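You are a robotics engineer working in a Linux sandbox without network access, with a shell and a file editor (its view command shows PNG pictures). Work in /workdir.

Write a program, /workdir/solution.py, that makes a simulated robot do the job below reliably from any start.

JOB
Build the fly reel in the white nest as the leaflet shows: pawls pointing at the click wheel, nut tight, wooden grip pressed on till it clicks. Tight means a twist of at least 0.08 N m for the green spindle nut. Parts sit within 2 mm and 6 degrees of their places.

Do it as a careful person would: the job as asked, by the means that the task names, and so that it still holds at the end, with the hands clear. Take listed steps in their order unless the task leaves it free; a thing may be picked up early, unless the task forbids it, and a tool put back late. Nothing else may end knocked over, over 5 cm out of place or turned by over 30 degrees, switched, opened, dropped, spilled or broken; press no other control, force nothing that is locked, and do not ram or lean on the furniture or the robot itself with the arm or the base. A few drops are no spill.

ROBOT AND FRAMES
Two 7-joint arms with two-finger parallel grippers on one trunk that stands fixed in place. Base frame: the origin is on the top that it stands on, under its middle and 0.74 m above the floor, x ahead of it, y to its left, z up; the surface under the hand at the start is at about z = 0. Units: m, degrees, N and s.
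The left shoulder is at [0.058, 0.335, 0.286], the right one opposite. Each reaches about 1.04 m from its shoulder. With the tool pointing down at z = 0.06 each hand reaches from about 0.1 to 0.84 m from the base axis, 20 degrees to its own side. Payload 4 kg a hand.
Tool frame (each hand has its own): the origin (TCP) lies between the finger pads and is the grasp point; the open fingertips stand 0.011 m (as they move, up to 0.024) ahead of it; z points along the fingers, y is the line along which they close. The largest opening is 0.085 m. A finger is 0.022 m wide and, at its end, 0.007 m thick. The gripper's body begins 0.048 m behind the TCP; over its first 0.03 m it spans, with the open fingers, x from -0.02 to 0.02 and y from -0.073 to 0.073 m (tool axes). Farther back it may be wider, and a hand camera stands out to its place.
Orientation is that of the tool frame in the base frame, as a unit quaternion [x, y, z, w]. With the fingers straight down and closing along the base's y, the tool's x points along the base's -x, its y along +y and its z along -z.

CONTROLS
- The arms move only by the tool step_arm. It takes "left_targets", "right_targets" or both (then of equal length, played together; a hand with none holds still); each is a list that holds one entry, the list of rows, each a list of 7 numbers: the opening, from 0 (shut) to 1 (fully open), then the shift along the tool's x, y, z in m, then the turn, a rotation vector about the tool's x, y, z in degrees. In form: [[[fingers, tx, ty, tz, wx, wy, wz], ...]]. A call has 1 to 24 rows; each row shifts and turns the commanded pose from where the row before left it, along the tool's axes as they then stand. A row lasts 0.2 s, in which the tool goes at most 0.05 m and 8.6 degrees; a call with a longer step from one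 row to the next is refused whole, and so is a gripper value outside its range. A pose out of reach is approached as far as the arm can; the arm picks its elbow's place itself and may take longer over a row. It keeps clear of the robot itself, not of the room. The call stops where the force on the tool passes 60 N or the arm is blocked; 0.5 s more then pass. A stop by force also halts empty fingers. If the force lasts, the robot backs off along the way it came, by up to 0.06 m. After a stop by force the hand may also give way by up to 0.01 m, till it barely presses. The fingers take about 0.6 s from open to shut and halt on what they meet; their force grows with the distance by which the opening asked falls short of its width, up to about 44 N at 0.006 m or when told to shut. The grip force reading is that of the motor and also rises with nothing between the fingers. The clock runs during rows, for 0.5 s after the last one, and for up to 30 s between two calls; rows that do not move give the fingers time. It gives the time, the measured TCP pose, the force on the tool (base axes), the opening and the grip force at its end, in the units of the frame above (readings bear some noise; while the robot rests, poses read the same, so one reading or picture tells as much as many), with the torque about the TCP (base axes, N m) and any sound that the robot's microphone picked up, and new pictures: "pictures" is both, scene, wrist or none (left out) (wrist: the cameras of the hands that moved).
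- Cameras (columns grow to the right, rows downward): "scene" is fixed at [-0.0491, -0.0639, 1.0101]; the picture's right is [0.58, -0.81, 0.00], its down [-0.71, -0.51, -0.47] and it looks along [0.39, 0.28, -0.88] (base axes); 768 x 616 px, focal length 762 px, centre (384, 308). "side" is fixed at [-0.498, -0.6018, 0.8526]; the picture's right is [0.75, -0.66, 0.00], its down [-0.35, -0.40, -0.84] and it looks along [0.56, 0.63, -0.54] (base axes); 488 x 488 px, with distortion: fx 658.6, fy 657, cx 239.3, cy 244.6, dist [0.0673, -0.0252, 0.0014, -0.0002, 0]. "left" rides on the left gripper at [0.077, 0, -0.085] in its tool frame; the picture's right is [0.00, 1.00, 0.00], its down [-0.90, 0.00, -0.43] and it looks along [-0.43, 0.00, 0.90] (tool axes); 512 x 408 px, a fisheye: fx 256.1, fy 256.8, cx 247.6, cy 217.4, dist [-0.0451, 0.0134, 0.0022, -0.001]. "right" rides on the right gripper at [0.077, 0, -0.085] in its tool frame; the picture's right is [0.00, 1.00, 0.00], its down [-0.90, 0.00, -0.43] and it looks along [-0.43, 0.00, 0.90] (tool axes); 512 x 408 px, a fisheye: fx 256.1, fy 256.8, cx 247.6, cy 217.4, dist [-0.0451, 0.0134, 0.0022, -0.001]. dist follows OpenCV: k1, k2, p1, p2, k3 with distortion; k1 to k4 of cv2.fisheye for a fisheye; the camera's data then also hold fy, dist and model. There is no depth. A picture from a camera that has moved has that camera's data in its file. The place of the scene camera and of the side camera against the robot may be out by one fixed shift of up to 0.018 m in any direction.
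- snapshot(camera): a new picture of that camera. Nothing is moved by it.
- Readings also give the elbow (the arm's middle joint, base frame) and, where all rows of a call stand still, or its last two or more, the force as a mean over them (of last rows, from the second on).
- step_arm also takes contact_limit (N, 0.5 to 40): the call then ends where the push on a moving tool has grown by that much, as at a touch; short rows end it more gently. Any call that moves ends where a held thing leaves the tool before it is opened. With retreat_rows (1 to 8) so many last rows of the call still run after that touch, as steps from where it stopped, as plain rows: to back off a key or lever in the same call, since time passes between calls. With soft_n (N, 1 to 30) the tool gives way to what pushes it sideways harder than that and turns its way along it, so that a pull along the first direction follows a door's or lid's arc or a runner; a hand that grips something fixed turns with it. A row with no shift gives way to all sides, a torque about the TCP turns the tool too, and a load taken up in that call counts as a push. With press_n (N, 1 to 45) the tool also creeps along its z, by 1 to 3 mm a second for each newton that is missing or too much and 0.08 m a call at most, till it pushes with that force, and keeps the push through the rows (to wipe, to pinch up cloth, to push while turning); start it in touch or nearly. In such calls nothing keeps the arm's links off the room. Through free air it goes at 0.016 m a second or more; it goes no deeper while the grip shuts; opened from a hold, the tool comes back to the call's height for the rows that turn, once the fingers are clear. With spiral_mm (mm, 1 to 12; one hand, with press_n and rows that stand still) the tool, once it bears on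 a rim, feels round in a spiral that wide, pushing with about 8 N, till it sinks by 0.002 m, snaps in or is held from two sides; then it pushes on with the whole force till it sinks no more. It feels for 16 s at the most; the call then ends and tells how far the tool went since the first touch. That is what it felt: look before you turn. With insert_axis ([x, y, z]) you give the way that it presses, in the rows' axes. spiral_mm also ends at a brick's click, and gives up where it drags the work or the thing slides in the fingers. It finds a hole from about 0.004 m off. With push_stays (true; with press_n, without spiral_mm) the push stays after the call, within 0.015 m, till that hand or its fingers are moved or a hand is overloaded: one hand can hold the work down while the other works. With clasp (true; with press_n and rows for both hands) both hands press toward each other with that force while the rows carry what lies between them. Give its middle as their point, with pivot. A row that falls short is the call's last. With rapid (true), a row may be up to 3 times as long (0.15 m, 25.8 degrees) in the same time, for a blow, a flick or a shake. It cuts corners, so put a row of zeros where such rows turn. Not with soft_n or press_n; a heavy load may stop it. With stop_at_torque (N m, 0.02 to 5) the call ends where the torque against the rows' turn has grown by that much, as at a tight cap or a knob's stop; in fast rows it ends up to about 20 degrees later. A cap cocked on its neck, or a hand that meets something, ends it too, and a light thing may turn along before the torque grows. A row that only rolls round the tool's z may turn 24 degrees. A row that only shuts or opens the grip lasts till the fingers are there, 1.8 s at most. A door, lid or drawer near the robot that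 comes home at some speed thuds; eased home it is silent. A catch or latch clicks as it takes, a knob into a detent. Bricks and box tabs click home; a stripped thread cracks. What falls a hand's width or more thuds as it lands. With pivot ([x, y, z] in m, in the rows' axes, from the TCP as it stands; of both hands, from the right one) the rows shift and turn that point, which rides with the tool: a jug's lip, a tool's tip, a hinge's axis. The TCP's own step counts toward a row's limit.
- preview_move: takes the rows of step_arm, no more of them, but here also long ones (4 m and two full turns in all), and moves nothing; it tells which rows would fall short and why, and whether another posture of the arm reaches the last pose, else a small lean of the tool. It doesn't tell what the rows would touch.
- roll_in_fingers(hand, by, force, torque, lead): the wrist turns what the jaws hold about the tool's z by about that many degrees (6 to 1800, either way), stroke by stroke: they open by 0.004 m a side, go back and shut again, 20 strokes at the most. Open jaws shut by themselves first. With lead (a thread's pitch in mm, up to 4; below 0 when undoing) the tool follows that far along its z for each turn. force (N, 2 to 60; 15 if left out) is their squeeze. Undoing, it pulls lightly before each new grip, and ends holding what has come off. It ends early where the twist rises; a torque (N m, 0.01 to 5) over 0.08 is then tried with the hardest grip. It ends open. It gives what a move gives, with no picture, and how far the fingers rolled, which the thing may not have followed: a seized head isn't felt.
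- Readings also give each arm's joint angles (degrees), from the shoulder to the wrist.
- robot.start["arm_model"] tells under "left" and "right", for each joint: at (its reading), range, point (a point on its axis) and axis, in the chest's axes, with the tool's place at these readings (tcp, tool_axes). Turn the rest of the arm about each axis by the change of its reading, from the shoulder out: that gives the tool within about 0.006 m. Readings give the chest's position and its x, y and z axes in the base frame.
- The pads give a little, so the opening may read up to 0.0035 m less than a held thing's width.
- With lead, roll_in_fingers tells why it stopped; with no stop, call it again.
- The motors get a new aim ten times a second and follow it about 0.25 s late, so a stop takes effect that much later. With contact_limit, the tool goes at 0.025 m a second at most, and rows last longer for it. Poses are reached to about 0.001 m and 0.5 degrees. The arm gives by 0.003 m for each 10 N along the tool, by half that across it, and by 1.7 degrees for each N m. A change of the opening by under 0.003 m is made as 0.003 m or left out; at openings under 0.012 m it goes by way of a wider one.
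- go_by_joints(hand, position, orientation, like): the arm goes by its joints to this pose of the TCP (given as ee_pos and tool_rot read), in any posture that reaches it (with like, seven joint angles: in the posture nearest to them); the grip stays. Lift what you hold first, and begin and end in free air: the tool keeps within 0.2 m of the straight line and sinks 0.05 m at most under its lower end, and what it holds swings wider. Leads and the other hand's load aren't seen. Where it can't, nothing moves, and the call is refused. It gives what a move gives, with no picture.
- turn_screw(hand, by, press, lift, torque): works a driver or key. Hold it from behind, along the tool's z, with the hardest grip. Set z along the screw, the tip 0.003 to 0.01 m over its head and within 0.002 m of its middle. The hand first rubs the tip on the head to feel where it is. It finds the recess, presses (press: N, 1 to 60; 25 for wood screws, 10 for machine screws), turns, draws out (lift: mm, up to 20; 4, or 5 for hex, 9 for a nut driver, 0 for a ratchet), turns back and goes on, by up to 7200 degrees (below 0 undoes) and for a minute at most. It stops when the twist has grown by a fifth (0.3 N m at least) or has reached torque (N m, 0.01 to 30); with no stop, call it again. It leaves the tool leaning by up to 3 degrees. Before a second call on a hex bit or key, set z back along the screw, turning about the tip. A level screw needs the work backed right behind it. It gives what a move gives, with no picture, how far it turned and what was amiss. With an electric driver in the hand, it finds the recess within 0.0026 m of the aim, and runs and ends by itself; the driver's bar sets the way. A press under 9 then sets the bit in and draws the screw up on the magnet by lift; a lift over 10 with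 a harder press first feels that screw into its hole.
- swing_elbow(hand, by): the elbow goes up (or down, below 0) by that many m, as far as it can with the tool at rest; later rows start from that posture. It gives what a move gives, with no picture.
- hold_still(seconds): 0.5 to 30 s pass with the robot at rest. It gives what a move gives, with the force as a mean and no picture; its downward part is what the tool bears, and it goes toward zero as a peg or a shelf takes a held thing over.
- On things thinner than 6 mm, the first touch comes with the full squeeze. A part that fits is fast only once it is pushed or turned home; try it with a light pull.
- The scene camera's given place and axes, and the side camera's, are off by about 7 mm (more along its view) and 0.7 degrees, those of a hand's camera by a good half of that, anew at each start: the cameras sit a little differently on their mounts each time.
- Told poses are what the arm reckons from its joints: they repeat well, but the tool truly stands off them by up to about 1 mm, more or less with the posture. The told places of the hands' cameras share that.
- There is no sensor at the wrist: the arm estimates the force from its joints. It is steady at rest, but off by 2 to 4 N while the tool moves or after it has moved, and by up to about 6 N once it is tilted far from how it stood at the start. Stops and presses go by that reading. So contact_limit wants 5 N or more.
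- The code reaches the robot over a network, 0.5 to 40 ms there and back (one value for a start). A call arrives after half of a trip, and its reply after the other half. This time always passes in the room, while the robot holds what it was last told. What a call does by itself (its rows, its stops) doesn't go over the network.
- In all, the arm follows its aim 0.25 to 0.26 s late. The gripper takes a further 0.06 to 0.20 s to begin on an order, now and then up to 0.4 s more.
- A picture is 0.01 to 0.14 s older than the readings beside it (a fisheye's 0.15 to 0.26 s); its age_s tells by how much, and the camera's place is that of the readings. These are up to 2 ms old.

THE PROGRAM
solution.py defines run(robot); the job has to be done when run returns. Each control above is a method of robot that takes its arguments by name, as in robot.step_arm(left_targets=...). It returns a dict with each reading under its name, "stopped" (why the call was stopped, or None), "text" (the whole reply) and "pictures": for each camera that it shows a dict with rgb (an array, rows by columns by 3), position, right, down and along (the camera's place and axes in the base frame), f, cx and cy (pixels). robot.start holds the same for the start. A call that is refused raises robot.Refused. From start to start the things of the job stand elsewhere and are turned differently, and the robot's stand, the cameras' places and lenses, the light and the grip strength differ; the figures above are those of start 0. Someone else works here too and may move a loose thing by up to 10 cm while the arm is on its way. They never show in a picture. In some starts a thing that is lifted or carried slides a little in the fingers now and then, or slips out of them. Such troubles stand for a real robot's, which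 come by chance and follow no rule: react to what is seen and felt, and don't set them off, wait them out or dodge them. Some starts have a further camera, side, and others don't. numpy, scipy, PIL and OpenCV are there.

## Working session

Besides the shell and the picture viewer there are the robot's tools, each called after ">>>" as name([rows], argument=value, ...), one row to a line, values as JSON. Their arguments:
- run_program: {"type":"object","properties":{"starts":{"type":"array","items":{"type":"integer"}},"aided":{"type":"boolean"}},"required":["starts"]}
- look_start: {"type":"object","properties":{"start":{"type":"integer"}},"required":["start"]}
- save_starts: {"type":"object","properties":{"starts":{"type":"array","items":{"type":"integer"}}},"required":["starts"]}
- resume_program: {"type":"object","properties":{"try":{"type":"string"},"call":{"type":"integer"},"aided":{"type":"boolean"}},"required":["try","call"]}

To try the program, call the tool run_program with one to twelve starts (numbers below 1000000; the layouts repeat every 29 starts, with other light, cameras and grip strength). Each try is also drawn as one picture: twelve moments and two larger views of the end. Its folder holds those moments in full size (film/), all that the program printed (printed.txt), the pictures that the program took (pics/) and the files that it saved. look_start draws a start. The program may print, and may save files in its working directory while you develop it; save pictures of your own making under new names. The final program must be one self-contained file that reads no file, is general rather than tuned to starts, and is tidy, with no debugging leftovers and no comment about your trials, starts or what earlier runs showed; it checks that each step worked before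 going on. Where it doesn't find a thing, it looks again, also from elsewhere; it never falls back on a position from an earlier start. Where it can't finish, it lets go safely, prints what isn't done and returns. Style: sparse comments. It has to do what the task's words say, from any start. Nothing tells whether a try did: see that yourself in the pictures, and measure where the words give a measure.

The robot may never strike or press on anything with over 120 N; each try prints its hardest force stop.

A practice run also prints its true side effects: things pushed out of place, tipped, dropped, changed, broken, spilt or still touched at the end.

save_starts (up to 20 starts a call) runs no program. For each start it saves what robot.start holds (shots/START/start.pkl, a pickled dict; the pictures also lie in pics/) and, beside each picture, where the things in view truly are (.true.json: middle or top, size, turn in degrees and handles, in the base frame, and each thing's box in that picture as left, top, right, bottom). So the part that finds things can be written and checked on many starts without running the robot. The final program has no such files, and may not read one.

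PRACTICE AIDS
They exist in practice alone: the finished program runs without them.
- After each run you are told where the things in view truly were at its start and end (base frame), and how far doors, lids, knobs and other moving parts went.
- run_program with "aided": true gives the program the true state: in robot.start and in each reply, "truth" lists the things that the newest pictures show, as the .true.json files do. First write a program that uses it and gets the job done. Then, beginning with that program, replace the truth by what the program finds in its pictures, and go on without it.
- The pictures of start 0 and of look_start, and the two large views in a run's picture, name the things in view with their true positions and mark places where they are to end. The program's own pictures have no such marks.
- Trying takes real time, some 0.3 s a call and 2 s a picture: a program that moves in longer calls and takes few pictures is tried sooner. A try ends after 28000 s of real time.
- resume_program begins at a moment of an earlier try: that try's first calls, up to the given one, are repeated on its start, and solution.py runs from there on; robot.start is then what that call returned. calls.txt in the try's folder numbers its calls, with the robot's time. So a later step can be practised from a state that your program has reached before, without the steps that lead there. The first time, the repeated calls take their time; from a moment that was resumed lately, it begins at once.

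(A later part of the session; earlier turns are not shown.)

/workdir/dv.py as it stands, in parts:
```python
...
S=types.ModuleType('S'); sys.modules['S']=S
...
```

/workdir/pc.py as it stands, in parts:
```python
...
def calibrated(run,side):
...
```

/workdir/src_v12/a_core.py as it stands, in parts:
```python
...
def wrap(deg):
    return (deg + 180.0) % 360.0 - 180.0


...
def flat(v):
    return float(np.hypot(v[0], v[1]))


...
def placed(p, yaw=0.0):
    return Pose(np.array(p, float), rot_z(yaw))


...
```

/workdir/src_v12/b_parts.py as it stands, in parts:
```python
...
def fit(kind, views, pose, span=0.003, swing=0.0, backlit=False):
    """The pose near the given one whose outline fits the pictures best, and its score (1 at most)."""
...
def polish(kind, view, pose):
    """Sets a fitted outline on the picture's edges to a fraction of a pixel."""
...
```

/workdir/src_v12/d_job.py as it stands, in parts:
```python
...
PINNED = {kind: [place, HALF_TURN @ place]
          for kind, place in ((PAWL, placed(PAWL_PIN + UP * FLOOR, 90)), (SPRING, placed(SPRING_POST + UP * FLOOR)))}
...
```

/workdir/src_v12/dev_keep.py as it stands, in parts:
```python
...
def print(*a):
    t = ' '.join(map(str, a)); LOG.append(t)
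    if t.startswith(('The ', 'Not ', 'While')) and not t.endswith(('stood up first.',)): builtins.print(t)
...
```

>>> run_program(starts=[164,165,166,167,168,169,170,171,172,173,174,175])

```text
start 164: the program ran to its end; ended at 755 s after 317 calls; force stops 0; side effects: none; picture: runs/100_start164/film.png
truly, at the start (base frame, m): fly reel frame middle [0.315, 0.341, 0.031], turned -124.0 degrees; bronze click wheel middle [0.191, 0.053, 0.004], turned 163.0 degrees; red pawl middle [0.084, -0.081, 0.004], turned 176.0 degrees; pawl spring middle [0.332, 0.23, 0.004], turned 70.0 degrees; small spool bearing middle [0.425, 0.199, 0.004], turned -101.0 degrees; red pawl middle [0.117, -0.056, 0.004], turned 0.0 degrees; pawl spring middle [0.233, 0.209, 0.004], turned -75.0 degrees; small spool bearing middle [0.196, 0.105, 0.004], turned -177.0 degrees; brass bearing spacer middle [0.231, -0.029, 0.007], turned -137.0 degrees; fly reel spool middle [0.354, -0.007, 0.02], turned 131.0 degrees; green spindle nut middle [0.193, 0.142, 0.007], turned 172.0 degrees; wooden grip middle [0.112, 0.094, 0.007], turned -34.0 degrees; care kit leaflet middle [0.499, 0.701, 0.133], turned -86.0 degrees; fly reel leaflet middle [0.593, 0.142, 0.133], turned -86.0 degrees; care kit case middle [0.245, 0.637, 0.012], turned -86.0 degrees; knurled rotor nut middle [0.392, -0.215, 0.007], turned -86.0 degrees
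truly, at the end (base frame, m): fly reel frame middle [0.335, 0.127, 0.037], turned -85.0 degrees; bronze click wheel middle [0.327, 0.127, 0.015], turned -165.0 degrees; red pawl middle [0.328, 0.106, 0.014], turned -86.0 degrees; pawl spring middle [0.328, 0.158, 0.014], turned 94.0 degrees; small spool bearing middle [0.327, 0.127, 0.023], turned -95.0 degrees; red pawl middle [0.325, 0.148, 0.014], turned 95.0 degrees; pawl spring middle [0.325, 0.096, 0.014], turned -85.0 degrees; small spool bearing middle [0.327, 0.127, 0.045], turned 174.0 degrees; brass bearing spacer middle [0.327, 0.127, 0.034], turned -147.0 degrees; fly reel spool middle [0.327, 0.127, 0.041], turned -84.0 degrees; green spindle nut middle [0.327, 0.127, 0.066], turned 172.0 degrees; wooden grip middle [0.331, 0.089, 0.061], turned -71.0 degrees; orange wax stick middle [0.115, 0.825, 0.028], turned -86.0 degrees; gear brush middle [0.047, 0.8, 0.045], turned -86.0 degrees; green cleaner flask middle [0.043, 0.856, 0.04], turned -86.0 degrees; yellow grease jar middle [0.051, 0.741, 0.021], turned -86.0 degrees
The nut once more: it lay elsewhere.
The grip once more: it had to be stood up first.
The fly reel is built.

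start 165: the program ran to its end; ended at 769 s after 307 calls; force stops 0; side effects: none; picture: runs/100_start165/film.png
truly, at the start (base frame, m): fly reel frame middle [0.355, 0.31, 0.031], turned -176.0 degrees; bronze click wheel middle [0.199, 0.038, 0.004], turned 80.0 degrees; red pawl middle [0.139, 0.002, 0.004], turned -44.0 degrees; pawl spring middle [0.142, 0.152, 0.004], turned -152.0 degrees; small spool bearing middle [0.436, 0.143, 0.004], turned -65.0 degrees; red pawl middle [0.036, -0.083, 0.004], turned 61.0 degrees; pawl spring middle [0.375, 0.207, 0.004], turned -34.0 degrees; small spool bearing middle [0.46, 0.048, 0.004], turned -110.0 degrees; brass bearing spacer middle [0.197, 0.33, 0.007], turned 114.0 degrees; fly reel spool middle [0.366, -0.126, 0.02], turned 40.0 degrees; green spindle nut middle [0.216, 0.187, 0.007], turned -63.0 degrees; wooden grip middle [0.235, -0.034, 0.007], turned 122.0 degrees; care kit leaflet middle [0.551, 0.64, 0.133], turned -92.0 degrees; fly reel leaflet middle [0.593, 0.078, 0.133], turned -92.0 degrees; care kit case middle [0.291, 0.602, 0.012], turned -92.0 degrees; knurled rotor nut middle [0.354, -0.26, 0.007], turned -92.0 degrees
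truly, at the end (base frame, m): fly reel frame middle [0.331, 0.086, 0.037], turned -91.0 degrees; bronze click wheel middle [0.323, 0.086, 0.015], turned 108.0 degrees; red pawl middle [0.322, 0.066, 0.014], turned -90.0 degrees; pawl spring middle [0.328, 0.118, 0.014], turned 88.0 degrees; small spool bearing middle [0.323, 0.087, 0.023], turned -51.0 degrees; red pawl middle [0.324, 0.108, 0.014], turned 88.0 degrees; pawl spring middle [0.319, 0.056, 0.014], turned -91.0 degrees; small spool bearing middle [0.323, 0.087, 0.045], turned -112.0 degrees; brass bearing spacer middle [0.323, 0.087, 0.034], turned 113.0 degrees; fly reel spool middle [0.323, 0.086, 0.041], turned -92.0 degrees; green spindle nut middle [0.323, 0.086, 0.066], turned -67.0 degrees; wooden grip middle [0.322, 0.048, 0.062], turned 115.0 degrees; orange wax stick middle [0.181, 0.802, 0.028], turned -92.0 degrees; gear brush middle [0.111, 0.784, 0.045], turned -92.0 degrees; green cleaner flask middle [0.112, 0.84, 0.04], turned -92.0 degrees; pink swab carton middle [0.107, 0.65, 0.031], turned -92.0 degrees
The pawl once more: it had to be moved first.
The grip once more: it had to be stood up first.
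The fly reel is built.

start 166: the program ran to its end; ended at 782 s after 322 calls; force stops 0; side effects: none; picture: runs/100_start166/film.png
truly, at the start (base frame, m): fly reel frame middle [0.394, 0.43, 0.031], turned 151.0 degrees; bronze click wheel middle [0.167, -0.003, 0.004], turned 32.0 degrees; red pawl middle [0.341, 0.082, 0.004], turned -21.0 degrees; pawl spring middle [0.452, 0.157, 0.004], turned -171.0 degrees; small spool bearing middle [0.17, 0.422, 0.004], turned -125.0 degrees; red pawl middle [0.095, -0.007, 0.004], turned 22.0 degrees; pawl spring middle [0.222, 0.067, 0.004], turned 172.0 degrees; small spool bearing middle [0.285, 0.358, 0.004], turned -8.0 degrees; brass bearing spacer middle [0.265, -0.004, 0.007], turned -121.0 degrees; fly reel spool middle [0.401, -0.024, 0.02], turned 110.0 degrees; green spindle nut middle [0.201, 0.128, 0.007], turned 4.0 degrees; wooden grip middle [0.244, 0.159, 0.007], turned 17.0 degrees; fly reel leaflet middle [0.602, 0.186, 0.133], turned -91.0 degrees; knurled rotor nut middle [0.365, -0.157, 0.007], turned -91.0 degrees; rusty bearing middle [0.295, -0.156, 0.006], turned -91.0 degrees; winged drag nut middle [0.415, -0.207, 0.01], turned -91.0 degrees
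truly, at the end (base frame, m): fly reel frame middle [0.337, 0.189, 0.037], turned -90.0 degrees; bronze click wheel middle [0.329, 0.189, 0.015], turned 76.0 degrees; red pawl middle [0.329, 0.168, 0.014], turned -89.0 degrees; pawl spring middle [0.333, 0.22, 0.014], turned 90.0 degrees; small spool bearing middle [0.329, 0.189, 0.045], turned -173.0 degrees; red pawl middle [0.329, 0.21, 0.014], turned 89.0 degrees; pawl spring middle [0.325, 0.158, 0.014], turned -91.0 degrees; small spool bearing middle [0.329, 0.189, 0.023], turned -38.0 degrees; brass bearing spacer middle [0.329, 0.189, 0.034], turned -91.0 degrees; fly reel spool middle [0.329, 0.189, 0.041], turned -90.0 degrees; green spindle nut middle [0.329, 0.189, 0.066], turned 29.0 degrees; wooden grip middle [0.329, 0.15, 0.061], turned 41.0 degrees; orange wax stick middle [0.175, 0.902, 0.028], turned -91.0 degrees; gear brush middle [0.105, 0.882, 0.045], turned -91.0 degrees; yellow grease jar middle [0.104, 0.823, 0.021], turned -91.0 degrees; green cleaner flask middle [0.105, 0.938, 0.04], turned -91.0 degrees
The spring once more: it had to be moved first.
The bearing once more: it had to be moved first.
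The bearing once more: it had to be moved first.
The grip once more: it had to be stood up first.
The fly reel is built.

start 167: the program ran to its end; ended at 819 s after 366 calls; force stops 0; side effects: none; picture: runs/100_start167/film.png
truly, at the start (base frame, m): fly reel frame middle [0.396, 0.308, 0.031], turned 50.0 degrees; bronze click wheel middle [0.295, 0.003, 0.004], turned -64.0 degrees; red pawl middle [0.372, 0.017, 0.004], turned 116.0 degrees; pawl spring middle [0.149, -0.129, 0.004], turned 170.0 degrees; small spool bearing middle [0.497, 0.265, 0.004], turned -41.0 degrees; red pawl middle [0.393, -0.117, 0.004], turned -84.0 degrees; pawl spring middle [0.347, -0.036, 0.004], turned -178.0 degrees; small spool bearing middle [0.162, 0.304, 0.004], turned -90.0 degrees; brass bearing spacer middle [0.258, 0.208, 0.007], turned 132.0 degrees; fly reel spool middle [0.132, 0.145, 0.02], turned -154.0 degrees; green spindle nut middle [0.264, 0.282, 0.007], turned 3.0 degrees; wooden grip middle [0.272, 0.154, 0.007], turned -49.0 degrees; knurled rotor nut middle [0.366, -0.206, 0.007], turned -95.0 degrees; fly reel leaflet middle [0.62, 0.145, 0.133], turned -96.0 degrees; winged drag nut middle [0.411, -0.26, 0.01], turned -95.0 degrees; rusty bearing middle [0.296, -0.2, 0.006], turned -95.0 degrees
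truly, at the end (base frame, m): fly reel frame middle [0.364, 0.141, 0.037], turned -94.0 degrees; bronze click wheel middle [0.356, 0.141, 0.015], turned -53.0 degrees; red pawl middle [0.358, 0.162, 0.014], turned 84.0 degrees; pawl spring middle [0.362, 0.172, 0.014], turned 86.0 degrees; small spool bearing middle [0.356, 0.141, 0.023], turned -31.0 degrees; red pawl middle [0.355, 0.121, 0.014], turned -94.0 degrees; pawl spring middle [0.35, 0.111, 0.014], turned -94.0 degrees; small spool bearing middle [0.356, 0.142, 0.045], turned -109.0 degrees; brass bearing spacer middle [0.356, 0.141, 0.034], turned 129.0 degrees; fly reel spool middle [0.356, 0.141, 0.041], turned -94.0 degrees; green spindle nut middle [0.356, 0.141, 0.066], turned -12.0 degrees; wooden grip middle [0.354, 0.103, 0.061], turned -78.0 degrees; gear brush middle [0.186, 0.85, 0.045], turned -95.0 degrees; orange wax stick middle [0.257, 0.864, 0.028], turned -95.0 degrees; yellow grease jar middle [0.181, 0.792, 0.021], turned -95.0 degrees; green cleaner flask middle [0.191, 0.906, 0.04], turned -95.0 degrees
The bearing once more: it had to be moved first.
The grip once more: it had to be moved first.
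The grip once more: it had to be moved first.
The grip once more: it had to be stood up first.
The fly reel is built.

start 168: the program ran to its end; ended at 780 s after 305 calls; force stops 0; side effects: none; picture: runs/100_start168/film.png
truly, at the start (base frame, m): fly reel frame middle [0.195, 0.287, 0.031], turned -106.0 degrees; bronze click wheel middle [0.233, -0.055, 0.004], turned 40.0 degrees; red pawl middle [0.094, -0.028, 0.004], turned -138.0 degrees; pawl spring middle [0.15, 0.056, 0.004], turned 78.0 degrees; small spool bearing middle [0.407, 0.173, 0.004], turned -119.0 degrees; red pawl middle [0.239, -0.195, 0.004], turned 96.0 degrees; pawl spring middle [0.442, 0.08, 0.004], turned -177.0 degrees; small spool bearing middle [0.427, 0.305, 0.004], turned -111.0 degrees; brass bearing spacer middle [0.188, 0.016, 0.007], turned 124.0 degrees; fly reel spool middle [0.346, -0.099, 0.02], turned 124.0 degrees; green spindle nut middle [0.128, 0.149, 0.007], turned -132.0 degrees; wooden grip middle [0.201, 0.173, 0.013], turned -63.0 degrees; fly reel leaflet middle [0.576, 0.086, 0.133], turned -91.0 degrees; care kit leaflet middle [0.532, 0.658, 0.133], turned -92.0 degrees; care kit case middle [0.272, 0.619, 0.012], turned -92.0 degrees; knurled rotor nut middle [0.334, -0.242, 0.007], turned -92.0 degrees
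truly, at the end (base frame, m): fly reel frame middle [0.312, 0.104, 0.037], turned -91.0 degrees; bronze click wheel middle [0.303, 0.104, 0.015], turned 53.0 degrees; red pawl middle [0.304, 0.125, 0.014], turned 86.0 degrees; pawl spring middle [0.308, 0.135, 0.014], turned 88.0 degrees; small spool bearing middle [0.303, 0.104, 0.023], turned -135.0 degrees; red pawl middle [0.303, 0.083, 0.014], turned -91.0 degrees; pawl spring middle [0.299, 0.073, 0.014], turned -92.0 degrees; small spool bearing middle [0.304, 0.104, 0.045], turned -157.0 degrees; brass bearing spacer middle [0.303, 0.104, 0.034], turned 152.0 degrees; fly reel spool middle [0.303, 0.104, 0.041], turned -92.0 degrees; green spindle nut middle [0.304, 0.104, 0.066], turned -156.0 degrees; wooden grip middle [0.302, 0.066, 0.061], turned -81.0 degrees; orange wax stick middle [0.162, 0.819, 0.028], turned -92.0 degrees; gear brush middle [0.092, 0.801, 0.045], turned -92.0 degrees; green cleaner flask middle [0.093, 0.857, 0.04], turned -92.0 degrees; yellow grease jar middle [0.09, 0.742, 0.021], turned -92.0 degrees
The pawl once more: it had to be moved first.
The spring once more: it lay elsewhere.
The fly reel is built.

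start 169: the program ran to its end; ended at 759 s after 309 calls; force stops 0; side effects: none; picture: runs/100_start169/film.png
truly, at the start (base frame, m): fly reel frame middle [0.467, 0.229, 0.031], turned 8.0 degrees; bronze click wheel middle [0.244, 0.024, 0.004], turned 173.0 degrees; red pawl middle [0.116, 0.053, 0.004], turned -112.0 degrees; pawl spring middle [0.182, 0.116, 0.004], turned 165.0 degrees; small spool bearing middle [0.495, 0.329, 0.004], turned 115.0 degrees; red pawl middle [0.246, -0.194, 0.004], turned -159.0 degrees; pawl spring middle [0.312, -0.105, 0.004], turned -141.0 degrees; small spool bearing middle [0.199, -0.066, 0.004], turned 175.0 degrees; brass bearing spacer middle [0.278, 0.216, 0.007], turned 102.0 degrees; fly reel spool middle [0.406, -0.075, 0.02], turned 179.0 degrees; green spindle nut middle [0.346, 0.219, 0.007], turned -97.0 degrees; wooden grip middle [0.305, 0.021, 0.007], turned 160.0 degrees; fly reel leaflet middle [0.645, 0.07, 0.133], turned -97.0 degrees; knurled rotor nut middle [0.372, -0.245, 0.007], turned -97.0 degrees; rusty bearing middle [0.302, -0.237, 0.006], turned -97.0 degrees; care kit case middle [0.389, 0.619, 0.012], turned -97.0 degrees
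truly, at the end (base frame, m): fly reel frame middle [0.381, 0.101, 0.037], turned -96.0 degrees; bronze click wheel middle [0.373, 0.102, 0.015], turned -163.0 degrees; red pawl middle [0.37, 0.081, 0.014], turned -98.0 degrees; pawl spring middle [0.366, 0.072, 0.014], turned -96.0 degrees; small spool bearing middle [0.373, 0.102, 0.045], turned 79.0 degrees; red pawl middle [0.375, 0.123, 0.014], turned 88.0 degrees; pawl spring middle [0.38, 0.133, 0.014], turned 83.0 degrees; small spool bearing middle [0.372, 0.102, 0.023], turned -146.0 degrees; brass bearing spacer middle [0.372, 0.102, 0.034], turned 95.0 degrees; fly reel spool middle [0.373, 0.102, 0.041], turned -96.0 degrees; green spindle nut middle [0.373, 0.102, 0.066], turned -113.0 degrees; wooden grip middle [0.368, 0.064, 0.061], turned -157.0 degrees; gear brush middle [0.226, 0.816, 0.045], turned -97.0 degrees; green cleaner flask middle [0.233, 0.872, 0.04], turned -97.0 degrees; orange wax stick middle [0.298, 0.828, 0.028], turned -97.0 degrees; yellow grease jar middle [0.219, 0.758, 0.021], turned -97.0 degrees
The grip once more: it had to be moved first.
The grip once more: it had to be stood up first.
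The fly reel is built.

start 170: the program ran to its end; ended at 1226 s after 480 calls; force stops 0; side effects: none; picture: runs/100_start170/film.png
truly, at the start (base frame, m): fly reel frame middle [0.279, 0.595, 0.031], turned -95.0 degrees; bronze click wheel middle [0.135, 0.272, 0.004], turned 71.0 degrees; red pawl middle [0.111, 0.139, 0.004], turned 175.0 degrees; pawl spring middle [0.248, 0.055, 0.004], turned 159.0 degrees; small spool bearing middle [0.274, 0.423, 0.004], turned 156.0 degrees; red pawl middle [0.127, 0.101, 0.004], turned -142.0 degrees; pawl spring middle [0.015, 0.192, 0.004], turned -38.0 degrees; small spool bearing middle [0.378, 0.425, 0.004], turned 176.0 degrees; brass bearing spacer middle [0.167, 0.545, 0.007], turned -148.0 degrees; fly reel spool middle [0.365, 0.143, 0.02], turned -77.0 degrees; green spindle nut middle [0.188, 0.263, 0.007], turned 177.0 degrees; wooden grip middle [0.191, 0.459, 0.007], turned -66.0 degrees; knurled rotor nut middle [0.306, -0.007, 0.007], turned -90.0 degrees; fly reel leaflet middle [0.542, 0.336, 0.133], turned -90.0 degrees; winged drag nut middle [0.356, -0.058, 0.01], turned -90.0 degrees; care kit leaflet middle [0.487, 0.896, 0.133], turned -90.0 degrees
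truly, at the end (base frame, m): fly reel frame middle [0.276, 0.338, 0.037], turned -90.0 degrees; bronze click wheel middle [0.268, 0.338, 0.016], turned 70.0 degrees; pawl spring middle [0.264, 0.308, 0.014], turned -90.0 degrees; small spool bearing middle [0.268, 0.339, 0.045], turned 111.0 degrees; pawl spring middle [0.272, 0.369, 0.014], turned 90.0 degrees; small spool bearing middle [0.268, 0.339, 0.023], turned 160.0 degrees; brass bearing spacer middle [0.269, 0.338, 0.034], turned -178.0 degrees; fly reel spool middle [0.268, 0.338, 0.041], turned -90.0 degrees; green spindle nut middle [0.268, 0.338, 0.066], turned -180.0 degrees; wooden grip middle [0.268, 0.3, 0.062], turned -94.0 degrees; care kit case middle [0.228, 0.853, 0.012], turned -90.0 degrees; white oiler middle [0.042, 0.829, 0.04], turned -90.0 degrees; bearing tube middle [0.042, 0.776, 0.029], turned -90.0 degrees; care kit leaflet middle [0.487, 0.896, 0.133], turned -90.0 degrees; pink swab carton middle [0.043, 0.897, 0.031], turned -90.0 degrees; purple disc box middle [0.042, 0.72, 0.022], turned -90.0 degrees
The click wheel once more: it had to be moved first.
The spring once more: it lay elsewhere.
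The spring once more: it had to be moved first.
The spring once more: it had to be moved first.
The spring once more: it seemed to lie out of reach.
The bearing once more: it had to be moved first.
The bearing once more: it had to be moved first.
The spacer once more: it had to be moved first.
The grip once more: it had to be moved first.
The grip once more: it had to be stood up first.
The fly reel is built.

start 171: the program ran to its end; ended at 758 s after 310 calls; force stops 0; side effects: none; picture: runs/100_start171/film.png
truly, at the start (base frame, m): fly reel frame middle [0.404, 0.31, 0.031], turned 5.0 degrees; bronze click wheel middle [0.322, -0.056, 0.004], turned 122.0 degrees; red pawl middle [0.259, -0.127, 0.004], turned -153.0 degrees; pawl spring middle [0.181, 0.194, 0.004], turned -172.0 degrees; small spool bearing middle [0.283, 0.287, 0.004], turned 10.0 degrees; red pawl middle [0.313, -0.187, 0.004], turned -126.0 degrees; pawl spring middle [0.273, -0.075, 0.004], turned 174.0 degrees; small spool bearing middle [0.244, -0.007, 0.004], turned 119.0 degrees; brass bearing spacer middle [0.419, -0.034, 0.007], turned 131.0 degrees; fly reel spool middle [0.443, -0.123, 0.02], turned -83.0 degrees; green spindle nut middle [0.236, 0.15, 0.007], turned -44.0 degrees; wooden grip middle [0.264, 0.088, 0.007], turned -67.0 degrees; fly reel leaflet middle [0.614, 0.119, 0.133], turned -85.0 degrees; knurled rotor nut middle [0.409, -0.244, 0.007], turned -85.0 degrees; winged drag nut middle [0.462, -0.29, 0.01], turned -85.0 degrees; rusty bearing middle [0.339, -0.249, 0.006], turned -85.0 degrees
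truly, at the end (base frame, m): fly reel frame middle [0.35, 0.098, 0.037], turned -85.0 degrees; bronze click wheel middle [0.342, 0.097, 0.015], turned 143.0 degrees; red pawl middle [0.344, 0.076, 0.014], turned -85.0 degrees; pawl spring middle [0.343, 0.129, 0.014], turned 94.0 degrees; small spool bearing middle [0.342, 0.097, 0.045], turned -15.0 degrees; red pawl middle [0.34, 0.118, 0.014], turned 96.0 degrees; pawl spring middle [0.341, 0.066, 0.014], turned -84.0 degrees; small spool bearing middle [0.342, 0.098, 0.023], turned 109.0 degrees; brass bearing spacer middle [0.342, 0.098, 0.034], turned 154.0 degrees; fly reel spool middle [0.342, 0.097, 0.041], turned -86.0 degrees; green spindle nut middle [0.342, 0.097, 0.066], turned -55.0 degrees; wooden grip middle [0.345, 0.059, 0.061], turned -73.0 degrees; gear brush middle [0.057, 0.768, 0.045], turned -85.0 degrees; green cleaner flask middle [0.052, 0.824, 0.04], turned -85.0 degrees; care kit leaflet middle [0.51, 0.672, 0.133], turned -85.0 degrees; care kit case middle [0.255, 0.607, 0.012], turned -85.0 degrees
The grip once more: it lay elsewhere.
The grip once more: it had to be moved first.
The grip once more: it had to be stood up first.
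The fly reel is built.

start 172: the program ran to its end; ended at 949 s after 368 calls; force stops 0; side effects: none; picture: runs/100_start172/film.png
truly, at the start (base frame, m): fly reel frame middle [0.355, 0.239, 0.031], turned 65.0 degrees; bronze click wheel middle [0.249, -0.032, 0.004], turned -133.0 degrees; red pawl middle [0.19, -0.071, 0.004], turned 150.0 degrees; pawl spring middle [0.199, 0.156, 0.004], turned -150.0 degrees; small spool bearing middle [0.146, 0.326, 0.004], turned 32.0 degrees; red pawl middle [0.088, -0.14, 0.004], turned -140.0 degrees; pawl spring middle [0.161, -0.119, 0.004], turned 150.0 degrees; small spool bearing middle [0.118, -0.01, 0.004], turned 101.0 degrees; brass bearing spacer middle [0.096, 0.261, 0.007], turned -68.0 degrees; fly reel spool middle [0.357, -0.137, 0.02], turned -76.0 degrees; green spindle nut middle [0.237, 0.226, 0.007], turned -27.0 degrees; wooden grip middle [0.094, 0.14, 0.007], turned 120.0 degrees; fly reel leaflet middle [0.558, 0.067, 0.133], turned -89.0 degrees; knurled rotor nut middle [0.327, -0.253, 0.007], turned -90.0 degrees; winged drag nut middle [0.377, -0.303, 0.01], turned -90.0 degrees; rusty bearing middle [0.257, -0.253, 0.006], turned -90.0 degrees
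truly, at the end (base frame, m): fly reel frame middle [0.296, 0.092, 0.037], turned -90.0 degrees; bronze click wheel middle [0.288, 0.092, 0.015], turned -145.0 degrees; red pawl middle [0.288, 0.113, 0.014], turned 88.0 degrees; pawl spring middle [0.285, 0.061, 0.014], turned -89.0 degrees; small spool bearing middle [0.289, 0.092, 0.045], turned -43.0 degrees; red pawl middle [0.289, 0.071, 0.014], turned -89.0 degrees; pawl spring middle [0.292, 0.123, 0.014], turned 91.0 degrees; small spool bearing middle [0.288, 0.093, 0.023], turned 148.0 degrees; brass bearing spacer middle [0.288, 0.092, 0.034], turned -83.0 degrees; fly reel spool middle [0.288, 0.092, 0.041], turned -88.0 degrees; green spindle nut middle [0.288, 0.092, 0.066], turned -45.0 degrees; wooden grip middle [0.29, 0.054, 0.061], turned 122.0 degrees; yellow grease jar middle [0.059, 0.726, 0.021], turned -90.0 degrees; pink swab carton middle [0.059, 0.651, 0.031], turned -90.0 degrees; care kit leaflet middle [0.503, 0.652, 0.133], turned -90.0 degrees; surf reel spool middle [0.316, -0.553, 0.025], turned -90.0 degrees
The click wheel once more: it was not where it had been seen.
The spacer once more: it had to be moved first.
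The bearing once more: it had to be moved first.
The grip once more: it had to be stood up first.
The fly reel is built.

start 173: the program ran to its end; ended at 913 s after 354 calls; force stops 0; side effects: none; picture: runs/100_start173/film.png
truly, at the start (base frame, m): fly reel frame middle [0.291, 0.275, 0.031], turned 68.0 degrees; bronze click wheel middle [0.13, -0.027, 0.004], turned 19.0 degrees; red pawl middle [0.177, -0.04, 0.004], turned 42.0 degrees; pawl spring middle [0.074, 0.125, 0.004], turned 22.0 degrees; small spool bearing middle [0.164, 0.202, 0.004], turned 61.0 degrees; red pawl middle [0.163, -0.208, 0.004], turned -155.0 degrees; pawl spring middle [0.392, 0.011, 0.004], turned 122.0 degrees; small spool bearing middle [0.285, 0.013, 0.004], turned 166.0 degrees; brass bearing spacer middle [0.124, -0.124, 0.007], turned 67.0 degrees; fly reel spool middle [0.303, -0.14, 0.02], turned 73.0 degrees; green spindle nut middle [0.067, 0.046, 0.007], turned -88.0 degrees; wooden grip middle [0.167, 0.03, 0.007], turned -138.0 degrees; fly reel leaflet middle [0.515, 0.131, 0.133], turned -83.0 degrees; care kit leaflet middle [0.39, 0.68, 0.133], turned -83.0 degrees; knurled rotor nut middle [0.324, -0.239, 0.007], turned -83.0 degrees; winged drag nut middle [0.38, -0.283, 0.01], turned -83.0 degrees
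truly, at the end (base frame, m): fly reel frame middle [0.252, 0.101, 0.037], turned -83.0 degrees; bronze click wheel middle [0.243, 0.1, 0.015], turned 86.0 degrees; red pawl middle [0.246, 0.079, 0.014], turned -83.0 degrees; pawl spring middle [0.244, 0.069, 0.014], turned -83.0 degrees; small spool bearing middle [0.244, 0.1, 0.045], turned 52.0 degrees; red pawl middle [0.241, 0.121, 0.014], turned 98.0 degrees; pawl spring middle [0.244, 0.131, 0.014], turned 96.0 degrees; small spool bearing middle [0.243, 0.1, 0.023], turned 172.0 degrees; brass bearing spacer middle [0.244, 0.1, 0.034], turned 90.0 degrees; fly reel spool middle [0.244, 0.1, 0.041], turned -83.0 degrees; green spindle nut middle [0.244, 0.1, 0.066], turned -116.0 degrees; wooden grip middle [0.248, 0.062, 0.061], turned 165.0 degrees; care kit leaflet middle [0.39, 0.68, 0.133], turned -83.0 degrees; orange wax stick middle [0.0, 0.787, 0.028], turned -83.0 degrees; scrap tray middle [0.226, -0.556, 0.011], turned -83.0 degrees; care kit case middle [0.138, 0.605, 0.012], turned -83.0 degrees
The spring once more: it had to be moved first.
The nut once more: it had to be moved first.
The grip once more: it had to be moved first.
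The grip once more: it had to be stood up first.
The fly reel is built.

start 174: the program ran to its end; ended at 791 s after 323 calls; force stops 0; side effects: none; picture: runs/100_start174/film.png
truly, at the start (base frame, m): fly reel frame middle [0.329, 0.415, 0.031], turned -99.0 degrees; bronze click wheel middle [0.344, 0.135, 0.004], turned 94.0 degrees; red pawl middle [0.257, 0.149, 0.004], turned -44.0 degrees; pawl spring middle [0.421, 0.249, 0.004], turned 34.0 degrees; small spool bearing middle [0.218, 0.479, 0.004], turned 149.0 degrees; red pawl middle [0.152, -0.003, 0.004], turned 71.0 degrees; pawl spring middle [0.051, 0.146, 0.004], turned -67.0 degrees; small spool bearing middle [0.162, 0.37, 0.004], turned -4.0 degrees; brass bearing spacer middle [0.399, 0.149, 0.007], turned -148.0 degrees; fly reel spool middle [0.403, 0.02, 0.02], turned 77.0 degrees; green spindle nut middle [0.186, 0.21, 0.007], turned -108.0 degrees; wooden grip middle [0.119, 0.198, 0.007], turned 143.0 degrees; fly reel leaflet middle [0.568, 0.287, 0.133], turned -84.0 degrees; care kit leaflet middle [0.448, 0.838, 0.133], turned -84.0 degrees; knurled rotor nut middle [0.372, -0.081, 0.007], turned -84.0 degrees; rusty bearing middle [0.303, -0.088, 0.006], turned -84.0 degrees
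truly, at the end (base frame, m): fly reel frame middle [0.303, 0.26, 0.037], turned -84.0 degrees; bronze click wheel middle [0.295, 0.259, 0.015], turned 115.0 degrees; red pawl middle [0.298, 0.238, 0.014], turned -83.0 degrees; pawl spring middle [0.296, 0.29, 0.014], turned 96.0 degrees; small spool bearing middle [0.295, 0.259, 0.045], turned 141.0 degrees; red pawl middle [0.293, 0.28, 0.014], turned 96.0 degrees; pawl spring middle [0.295, 0.228, 0.014], turned -84.0 degrees; small spool bearing middle [0.295, 0.259, 0.023], turned -28.0 degrees; brass bearing spacer middle [0.295, 0.259, 0.034], turned -142.0 degrees; fly reel spool middle [0.295, 0.259, 0.041], turned -83.0 degrees; green spindle nut middle [0.295, 0.259, 0.066], turned -114.0 degrees; wooden grip middle [0.3, 0.221, 0.062], turned 114.0 degrees; care kit leaflet middle [0.448, 0.838, 0.133], turned -84.0 degrees; care kit case middle [0.196, 0.766, 0.012], turned -84.0 degrees; pink swab carton middle [0.007, 0.789, 0.031], turned -84.0 degrees; orange wax stick middle [0.061, 0.949, 0.028], turned -84.0 degrees
The bearing once more: it had to be moved first.
The bearing once more: it had to be moved first.
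The spool once more: it lay elsewhere.
The grip once more: it had to be stood up first.
The fly reel is built.

start 175: the program ran to its end; ended at 813 s after 316 calls; force stops 0; side effects: none; picture: runs/100_start175/film.png
truly, at the start (base frame, m): fly reel frame middle [0.269, 0.369, 0.031], turned 71.0 degrees; bronze click wheel middle [0.222, 0.174, 0.004], turned -87.0 degrees; red pawl middle [0.32, -0.036, 0.004], turned -95.0 degrees; pawl spring middle [0.206, 0.108, 0.004], turned -128.0 degrees; small spool bearing middle [0.161, 0.282, 0.004], turned -158.0 degrees; red pawl middle [0.289, -0.09, 0.004], turned 51.0 degrees; pawl spring middle [0.093, -0.018, 0.004], turned -69.0 degrees; small spool bearing middle [0.386, 0.307, 0.004], turned 20.0 degrees; brass bearing spacer middle [0.074, 0.068, 0.007], turned -4.0 degrees; fly reel spool middle [0.412, -0.021, 0.02], turned -14.0 degrees; green spindle nut middle [0.166, 0.179, 0.007], turned -112.0 degrees; wooden grip middle [0.261, 0.031, 0.007], turned -175.0 degrees; care kit leaflet middle [0.588, 0.707, 0.133], turned -94.0 degrees; knurled rotor nut middle [0.358, -0.185, 0.007], turned -94.0 degrees; fly reel leaflet middle [0.613, 0.218, 0.133], turned -92.0 degrees; rusty bearing middle [0.288, -0.181, 0.006], turned -94.0 degrees
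truly, at the end (base frame, m): fly reel frame middle [0.348, 0.162, 0.037], turned -93.0 degrees; bronze click wheel middle [0.34, 0.162, 0.015], turned -91.0 degrees; red pawl middle [0.339, 0.141, 0.014], turned -93.0 degrees; pawl spring middle [0.335, 0.131, 0.014], turned -93.0 degrees; small spool bearing middle [0.34, 0.162, 0.045], turned 170.0 degrees; red pawl middle [0.341, 0.183, 0.014], turned 86.0 degrees; pawl spring middle [0.346, 0.193, 0.014], turned 87.0 degrees; small spool bearing middle [0.34, 0.162, 0.023], turned -13.0 degrees; brass bearing spacer middle [0.34, 0.162, 0.034], turned 53.0 degrees; fly reel spool middle [0.34, 0.162, 0.041], turned -92.0 degrees; green spindle nut middle [0.34, 0.162, 0.066], turned -122.0 degrees; wooden grip middle [0.339, 0.124, 0.061], turned 178.0 degrees; green cleaner flask middle [0.157, 0.923, 0.04], turned -94.0 degrees; white oiler middle [0.141, 0.665, 0.04], turned -94.0 degrees; bearing tube middle [0.138, 0.612, 0.029], turned -94.0 degrees; care kit case middle [0.327, 0.679, 0.012], turned -94.0 degrees
The click wheel once more: it lay elsewhere.
The spring once more: it had to be moved first.
The grip once more: it had to be stood up first.
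The fly reel is built.
```

```bash
cd /workdir && cat pv.py pc.py | head -70; ls runs/100_start170 runs/100_start170/pics | grep -v json | tail -75 | tr '\n' ' '
```

```text
import cv2,glob,json,numpy as np,sys
ims=[]
for a in sys.argv[1:]:
    run,lo,hi=a.split(':')
    for f in sorted(glob.glob(f'runs/{run}*/pics/*.png')):
        if int(lo)<=int(f.split('/')[-1][:3])<=int(hi):
            j=json.load(open(f[:-3]+'json')); print(f.split('/')[-1],np.round(j['position'],3))
            im=cv2.imread(f)[40:400,70:430].copy(); cv2.putText(im,f.split('/')[-1],(3,14),0,0.5,(0,0,255),1); ims.append(im)
ims+=[ims[0]*0]*(-len(ims)%4)
cv2.imwrite('v/a.png',np.vstack([np.hstack(ims[i:i+4]) for i in range(0,len(ims),4)]))
from dv import *
import json
def pics(run,side):
    out={}
    for f in sorted(glob.glob(f'/workdir/runs/{run}*/pics/*_{side}.png')):
        j=json.load(open(f[:-3]+'json')); j['rgb']=cv2.imread(f)[...,::-1].copy(); out[int(f.split('/')[-1][:3])]=j
    return out
def calibrated(run,side):
    P=pics(run,side); ks=[k for k in P if k>0 and P[k]['position'][2]<0.28][:6]
    vs=[S.View(P[k],np.zeros(6),np.ones(3)) for k in ks]
    nest=next(n for n in map(S.find_nest,vs) if n)
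    fix,nest,e=min(filter(None,[S.fit_mount(vs,S.placed(nest.p,nest.yaw+k)) for k in (0,90)]),key=lambda f:f[2])
    for v in vs: v.pose=S.nudged(v.told,fix)
    nest=max((S.placed(nest.p,S.wrap(nest.yaw+k)) for k in (0,180)),key=lambda n:S.peg_shade(vs,n))
    face=nest@S.plan_grid(S.UP*S.PLATE_TOP,0.04,0.004)
    g=np.array([200,200,190.])/np.median([np.median(v.sample(face),axis=(0,1)) for v in vs],axis=0)
    return nest,{k:S.View(p,fix,g) for k,p in P.items()}
289_right.png 291_right.png 293_right.png 323_right.png 324_right.png 335_left.png 336_left.png 340_left.png 343_left.png 347_left.png 354_right.png 356_right.png 358_right.png 360_right.png 365_right.png 368_right.png 369_right.png 371_right.png 373_right.png 398_right.png 399_right.png 402_right.png 403_right.png 405_right.png 407_right.png 413_right.png 416_right.png 417_right.png 419_right.png 421_right.png 423_right.png 424_right.png 425_right.png 426_right.png 427_right.png 428_right.png 429_right.png 430_right.png 431_right.png 432_right.png 433_right.png 434_right.png 435_right.png 436_right.png 437_right.png 439_right.png 440_right.png 441_right.png 442_right.png 443_right.png 444_right.png 445_right.png 446_right.png 447_right.png 448_right.png 449_right.png 450_right.png 451_right.png 453_right.png 469_right.png 484_left.png 485_left.png 488_left.png 491_left.png 495_left.png 500_left.png 501_left.png 503_left.png 505_left.png 509_left.png 517_right.png 518_right.png 520_right.png 522_right.png 534_right.png 
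```

View /workdir/runs/100_start170/film.png

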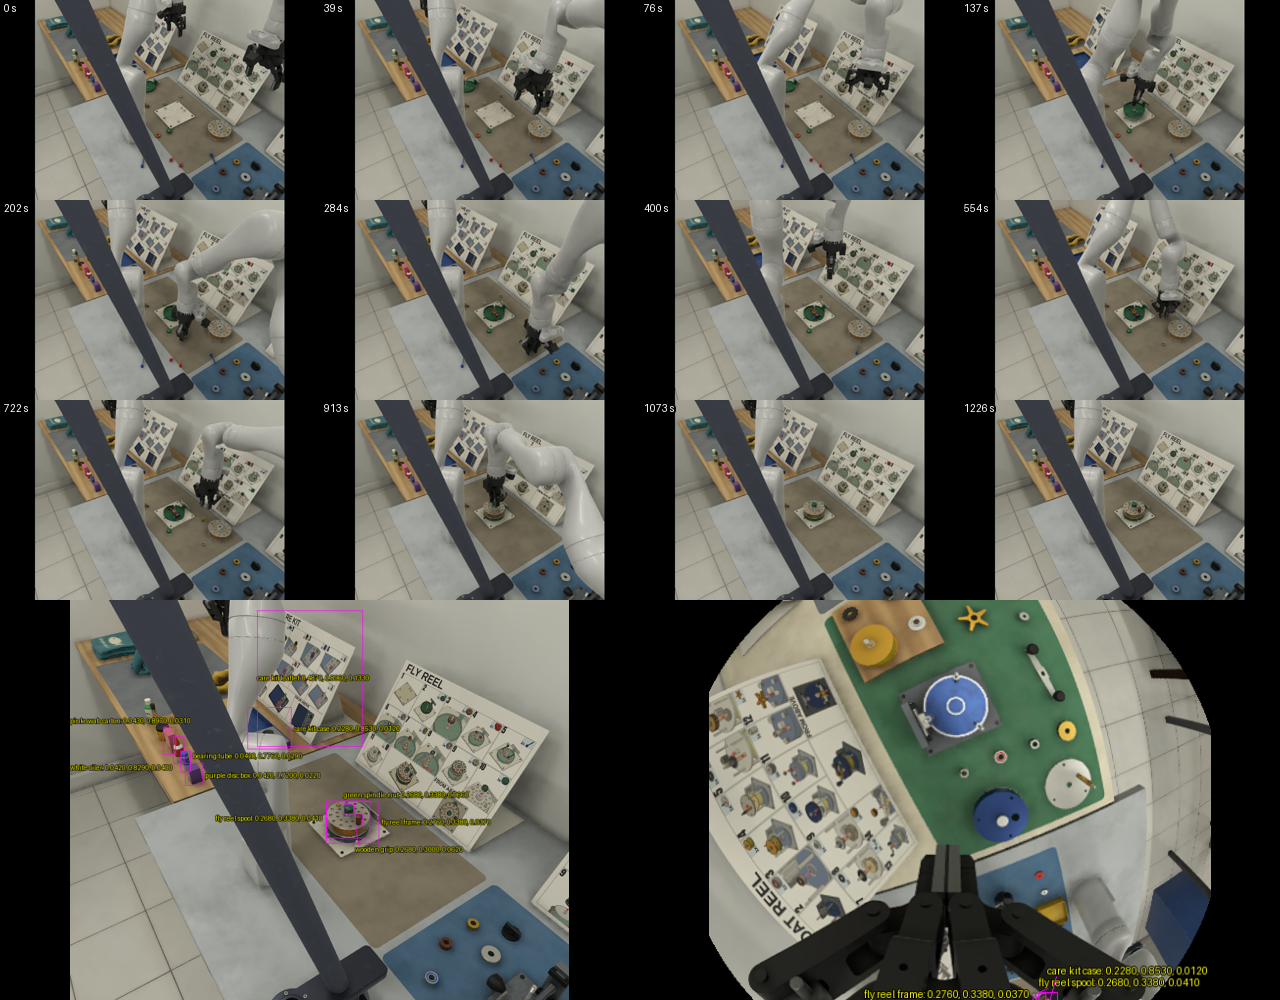

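```bash
cd /workdir && cat pw.py; python3 pv.py 100_start170:368:403
```

```text
import sys,glob,pickle,numpy as np
wrap=lambda d:(d+180)%360-180
for pat in sys.argv[1:]:
  for f in sorted(glob.glob(f'runs/{pat}*/kept.pkl')):
    out=[];last=None
    for i,(tag,k,p,d) in enumerate(pickle.load(open(f,'rb'))):
        T=d.get('truth') or []
        F=[t for t in T if t['name']=='fly reel frame']
        if not F: continue
        F=F[0]; c=np.array(F['centre'][:2])
        P=sorted([t for t in T if t['name']=='red pawl' and np.linalg.norm(np.array(t['centre'][:2])-c)<0.03 and t['centre'][2]<0.016],key=lambda t:t['centre'][1])
        now={('-' if t['centre'][1]<c[1] else '+'):int(wrap(2*(t['yaw']-F['yaw']))/2) for t in P}
        if now and (last is None or any(s not in last or abs(v-last[s])>1 for s,v in now.items())):
            out.append(f"{i}:{tag[:4]}/{k[:4].lower()} "+','.join(f'{s}{v:+d}'.replace('-+','a').replace('--','a-').replace('++','b').replace('+-','b-') for s,v in now.items())); last={**(last or {}),**now}
        if now: fin=now
    print(f.split('/')[1],' | '.join(out),'END',fin if out else '')
368_right.png [0.285 0.202 0.19 ]
369_right.png [0.286 0.202 0.126]
371_right.png [0.286 0.202 0.111]
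373_right.png [0.272 0.415 0.19 ]
398_right.png [0.272 0.415 0.158]
399_right.png [0.272 0.415 0.185]
402_right.png [0.389 0.216 0.212]
403_right.png [0.389 0.216 0.156]
```

View /workdir/v/a.png

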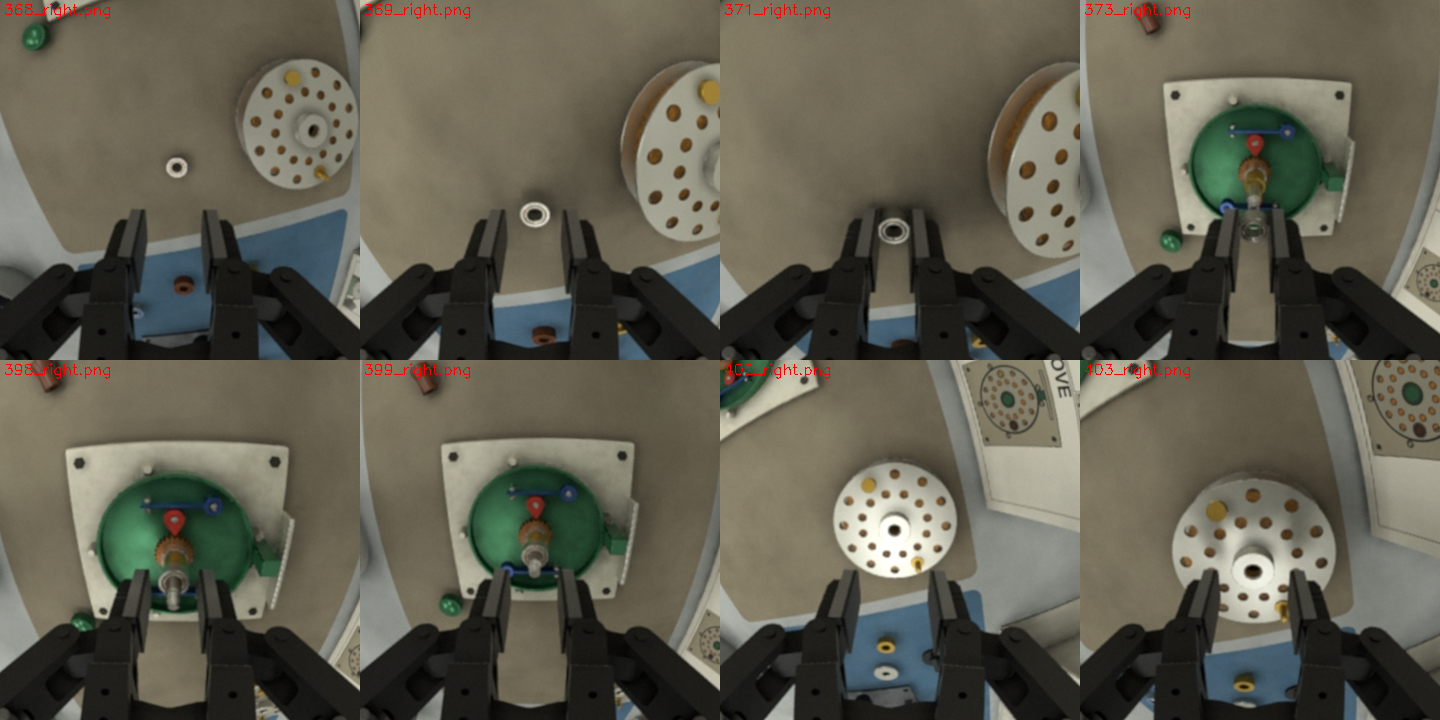

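```bash
cd /workdir && cat > m170.py <<'E'
from pc import *
import sys
run=sys.argv[1]
for side in ('right',):
    nest,V=calibrated(run,side)
    for k,v in V.items():
        if k<int(sys.argv[2]) or k>int(sys.argv[3]) or S.flat(v.pose.p-nest.p)>0.12 or v.pose.p[2]>0.22: continue
        fr,sc=S.fit(S.FRAME,[v],nest@S.placed(S.SEAT),0.003,2)
        out=[]
        for place in S.PINNED[S.PAWL]:
            seat=fr@place
            p,s=S.fit(S.PAWL,[v],seat,0.003,180); p=S.polish(S.PAWL,v,p)
            out.append((round(S.flat(p.p-seat.p)*1000,1),round(S.wrap(p.yaw-seat.yaw),1),round(float(s),2)))
        print(side,k,np.round(v.pose.p,2),out)
E
python3 m170.py 100_start170 150 400
```

```text
Traceback (most recent call last):
  File "/workdir/m170.py", line 10, in <module>
    for place in S.PINNED[S.PAWL]:
                 ^^^^^^^^
AttributeError: module 'S' has no attribute 'PINNED'
```

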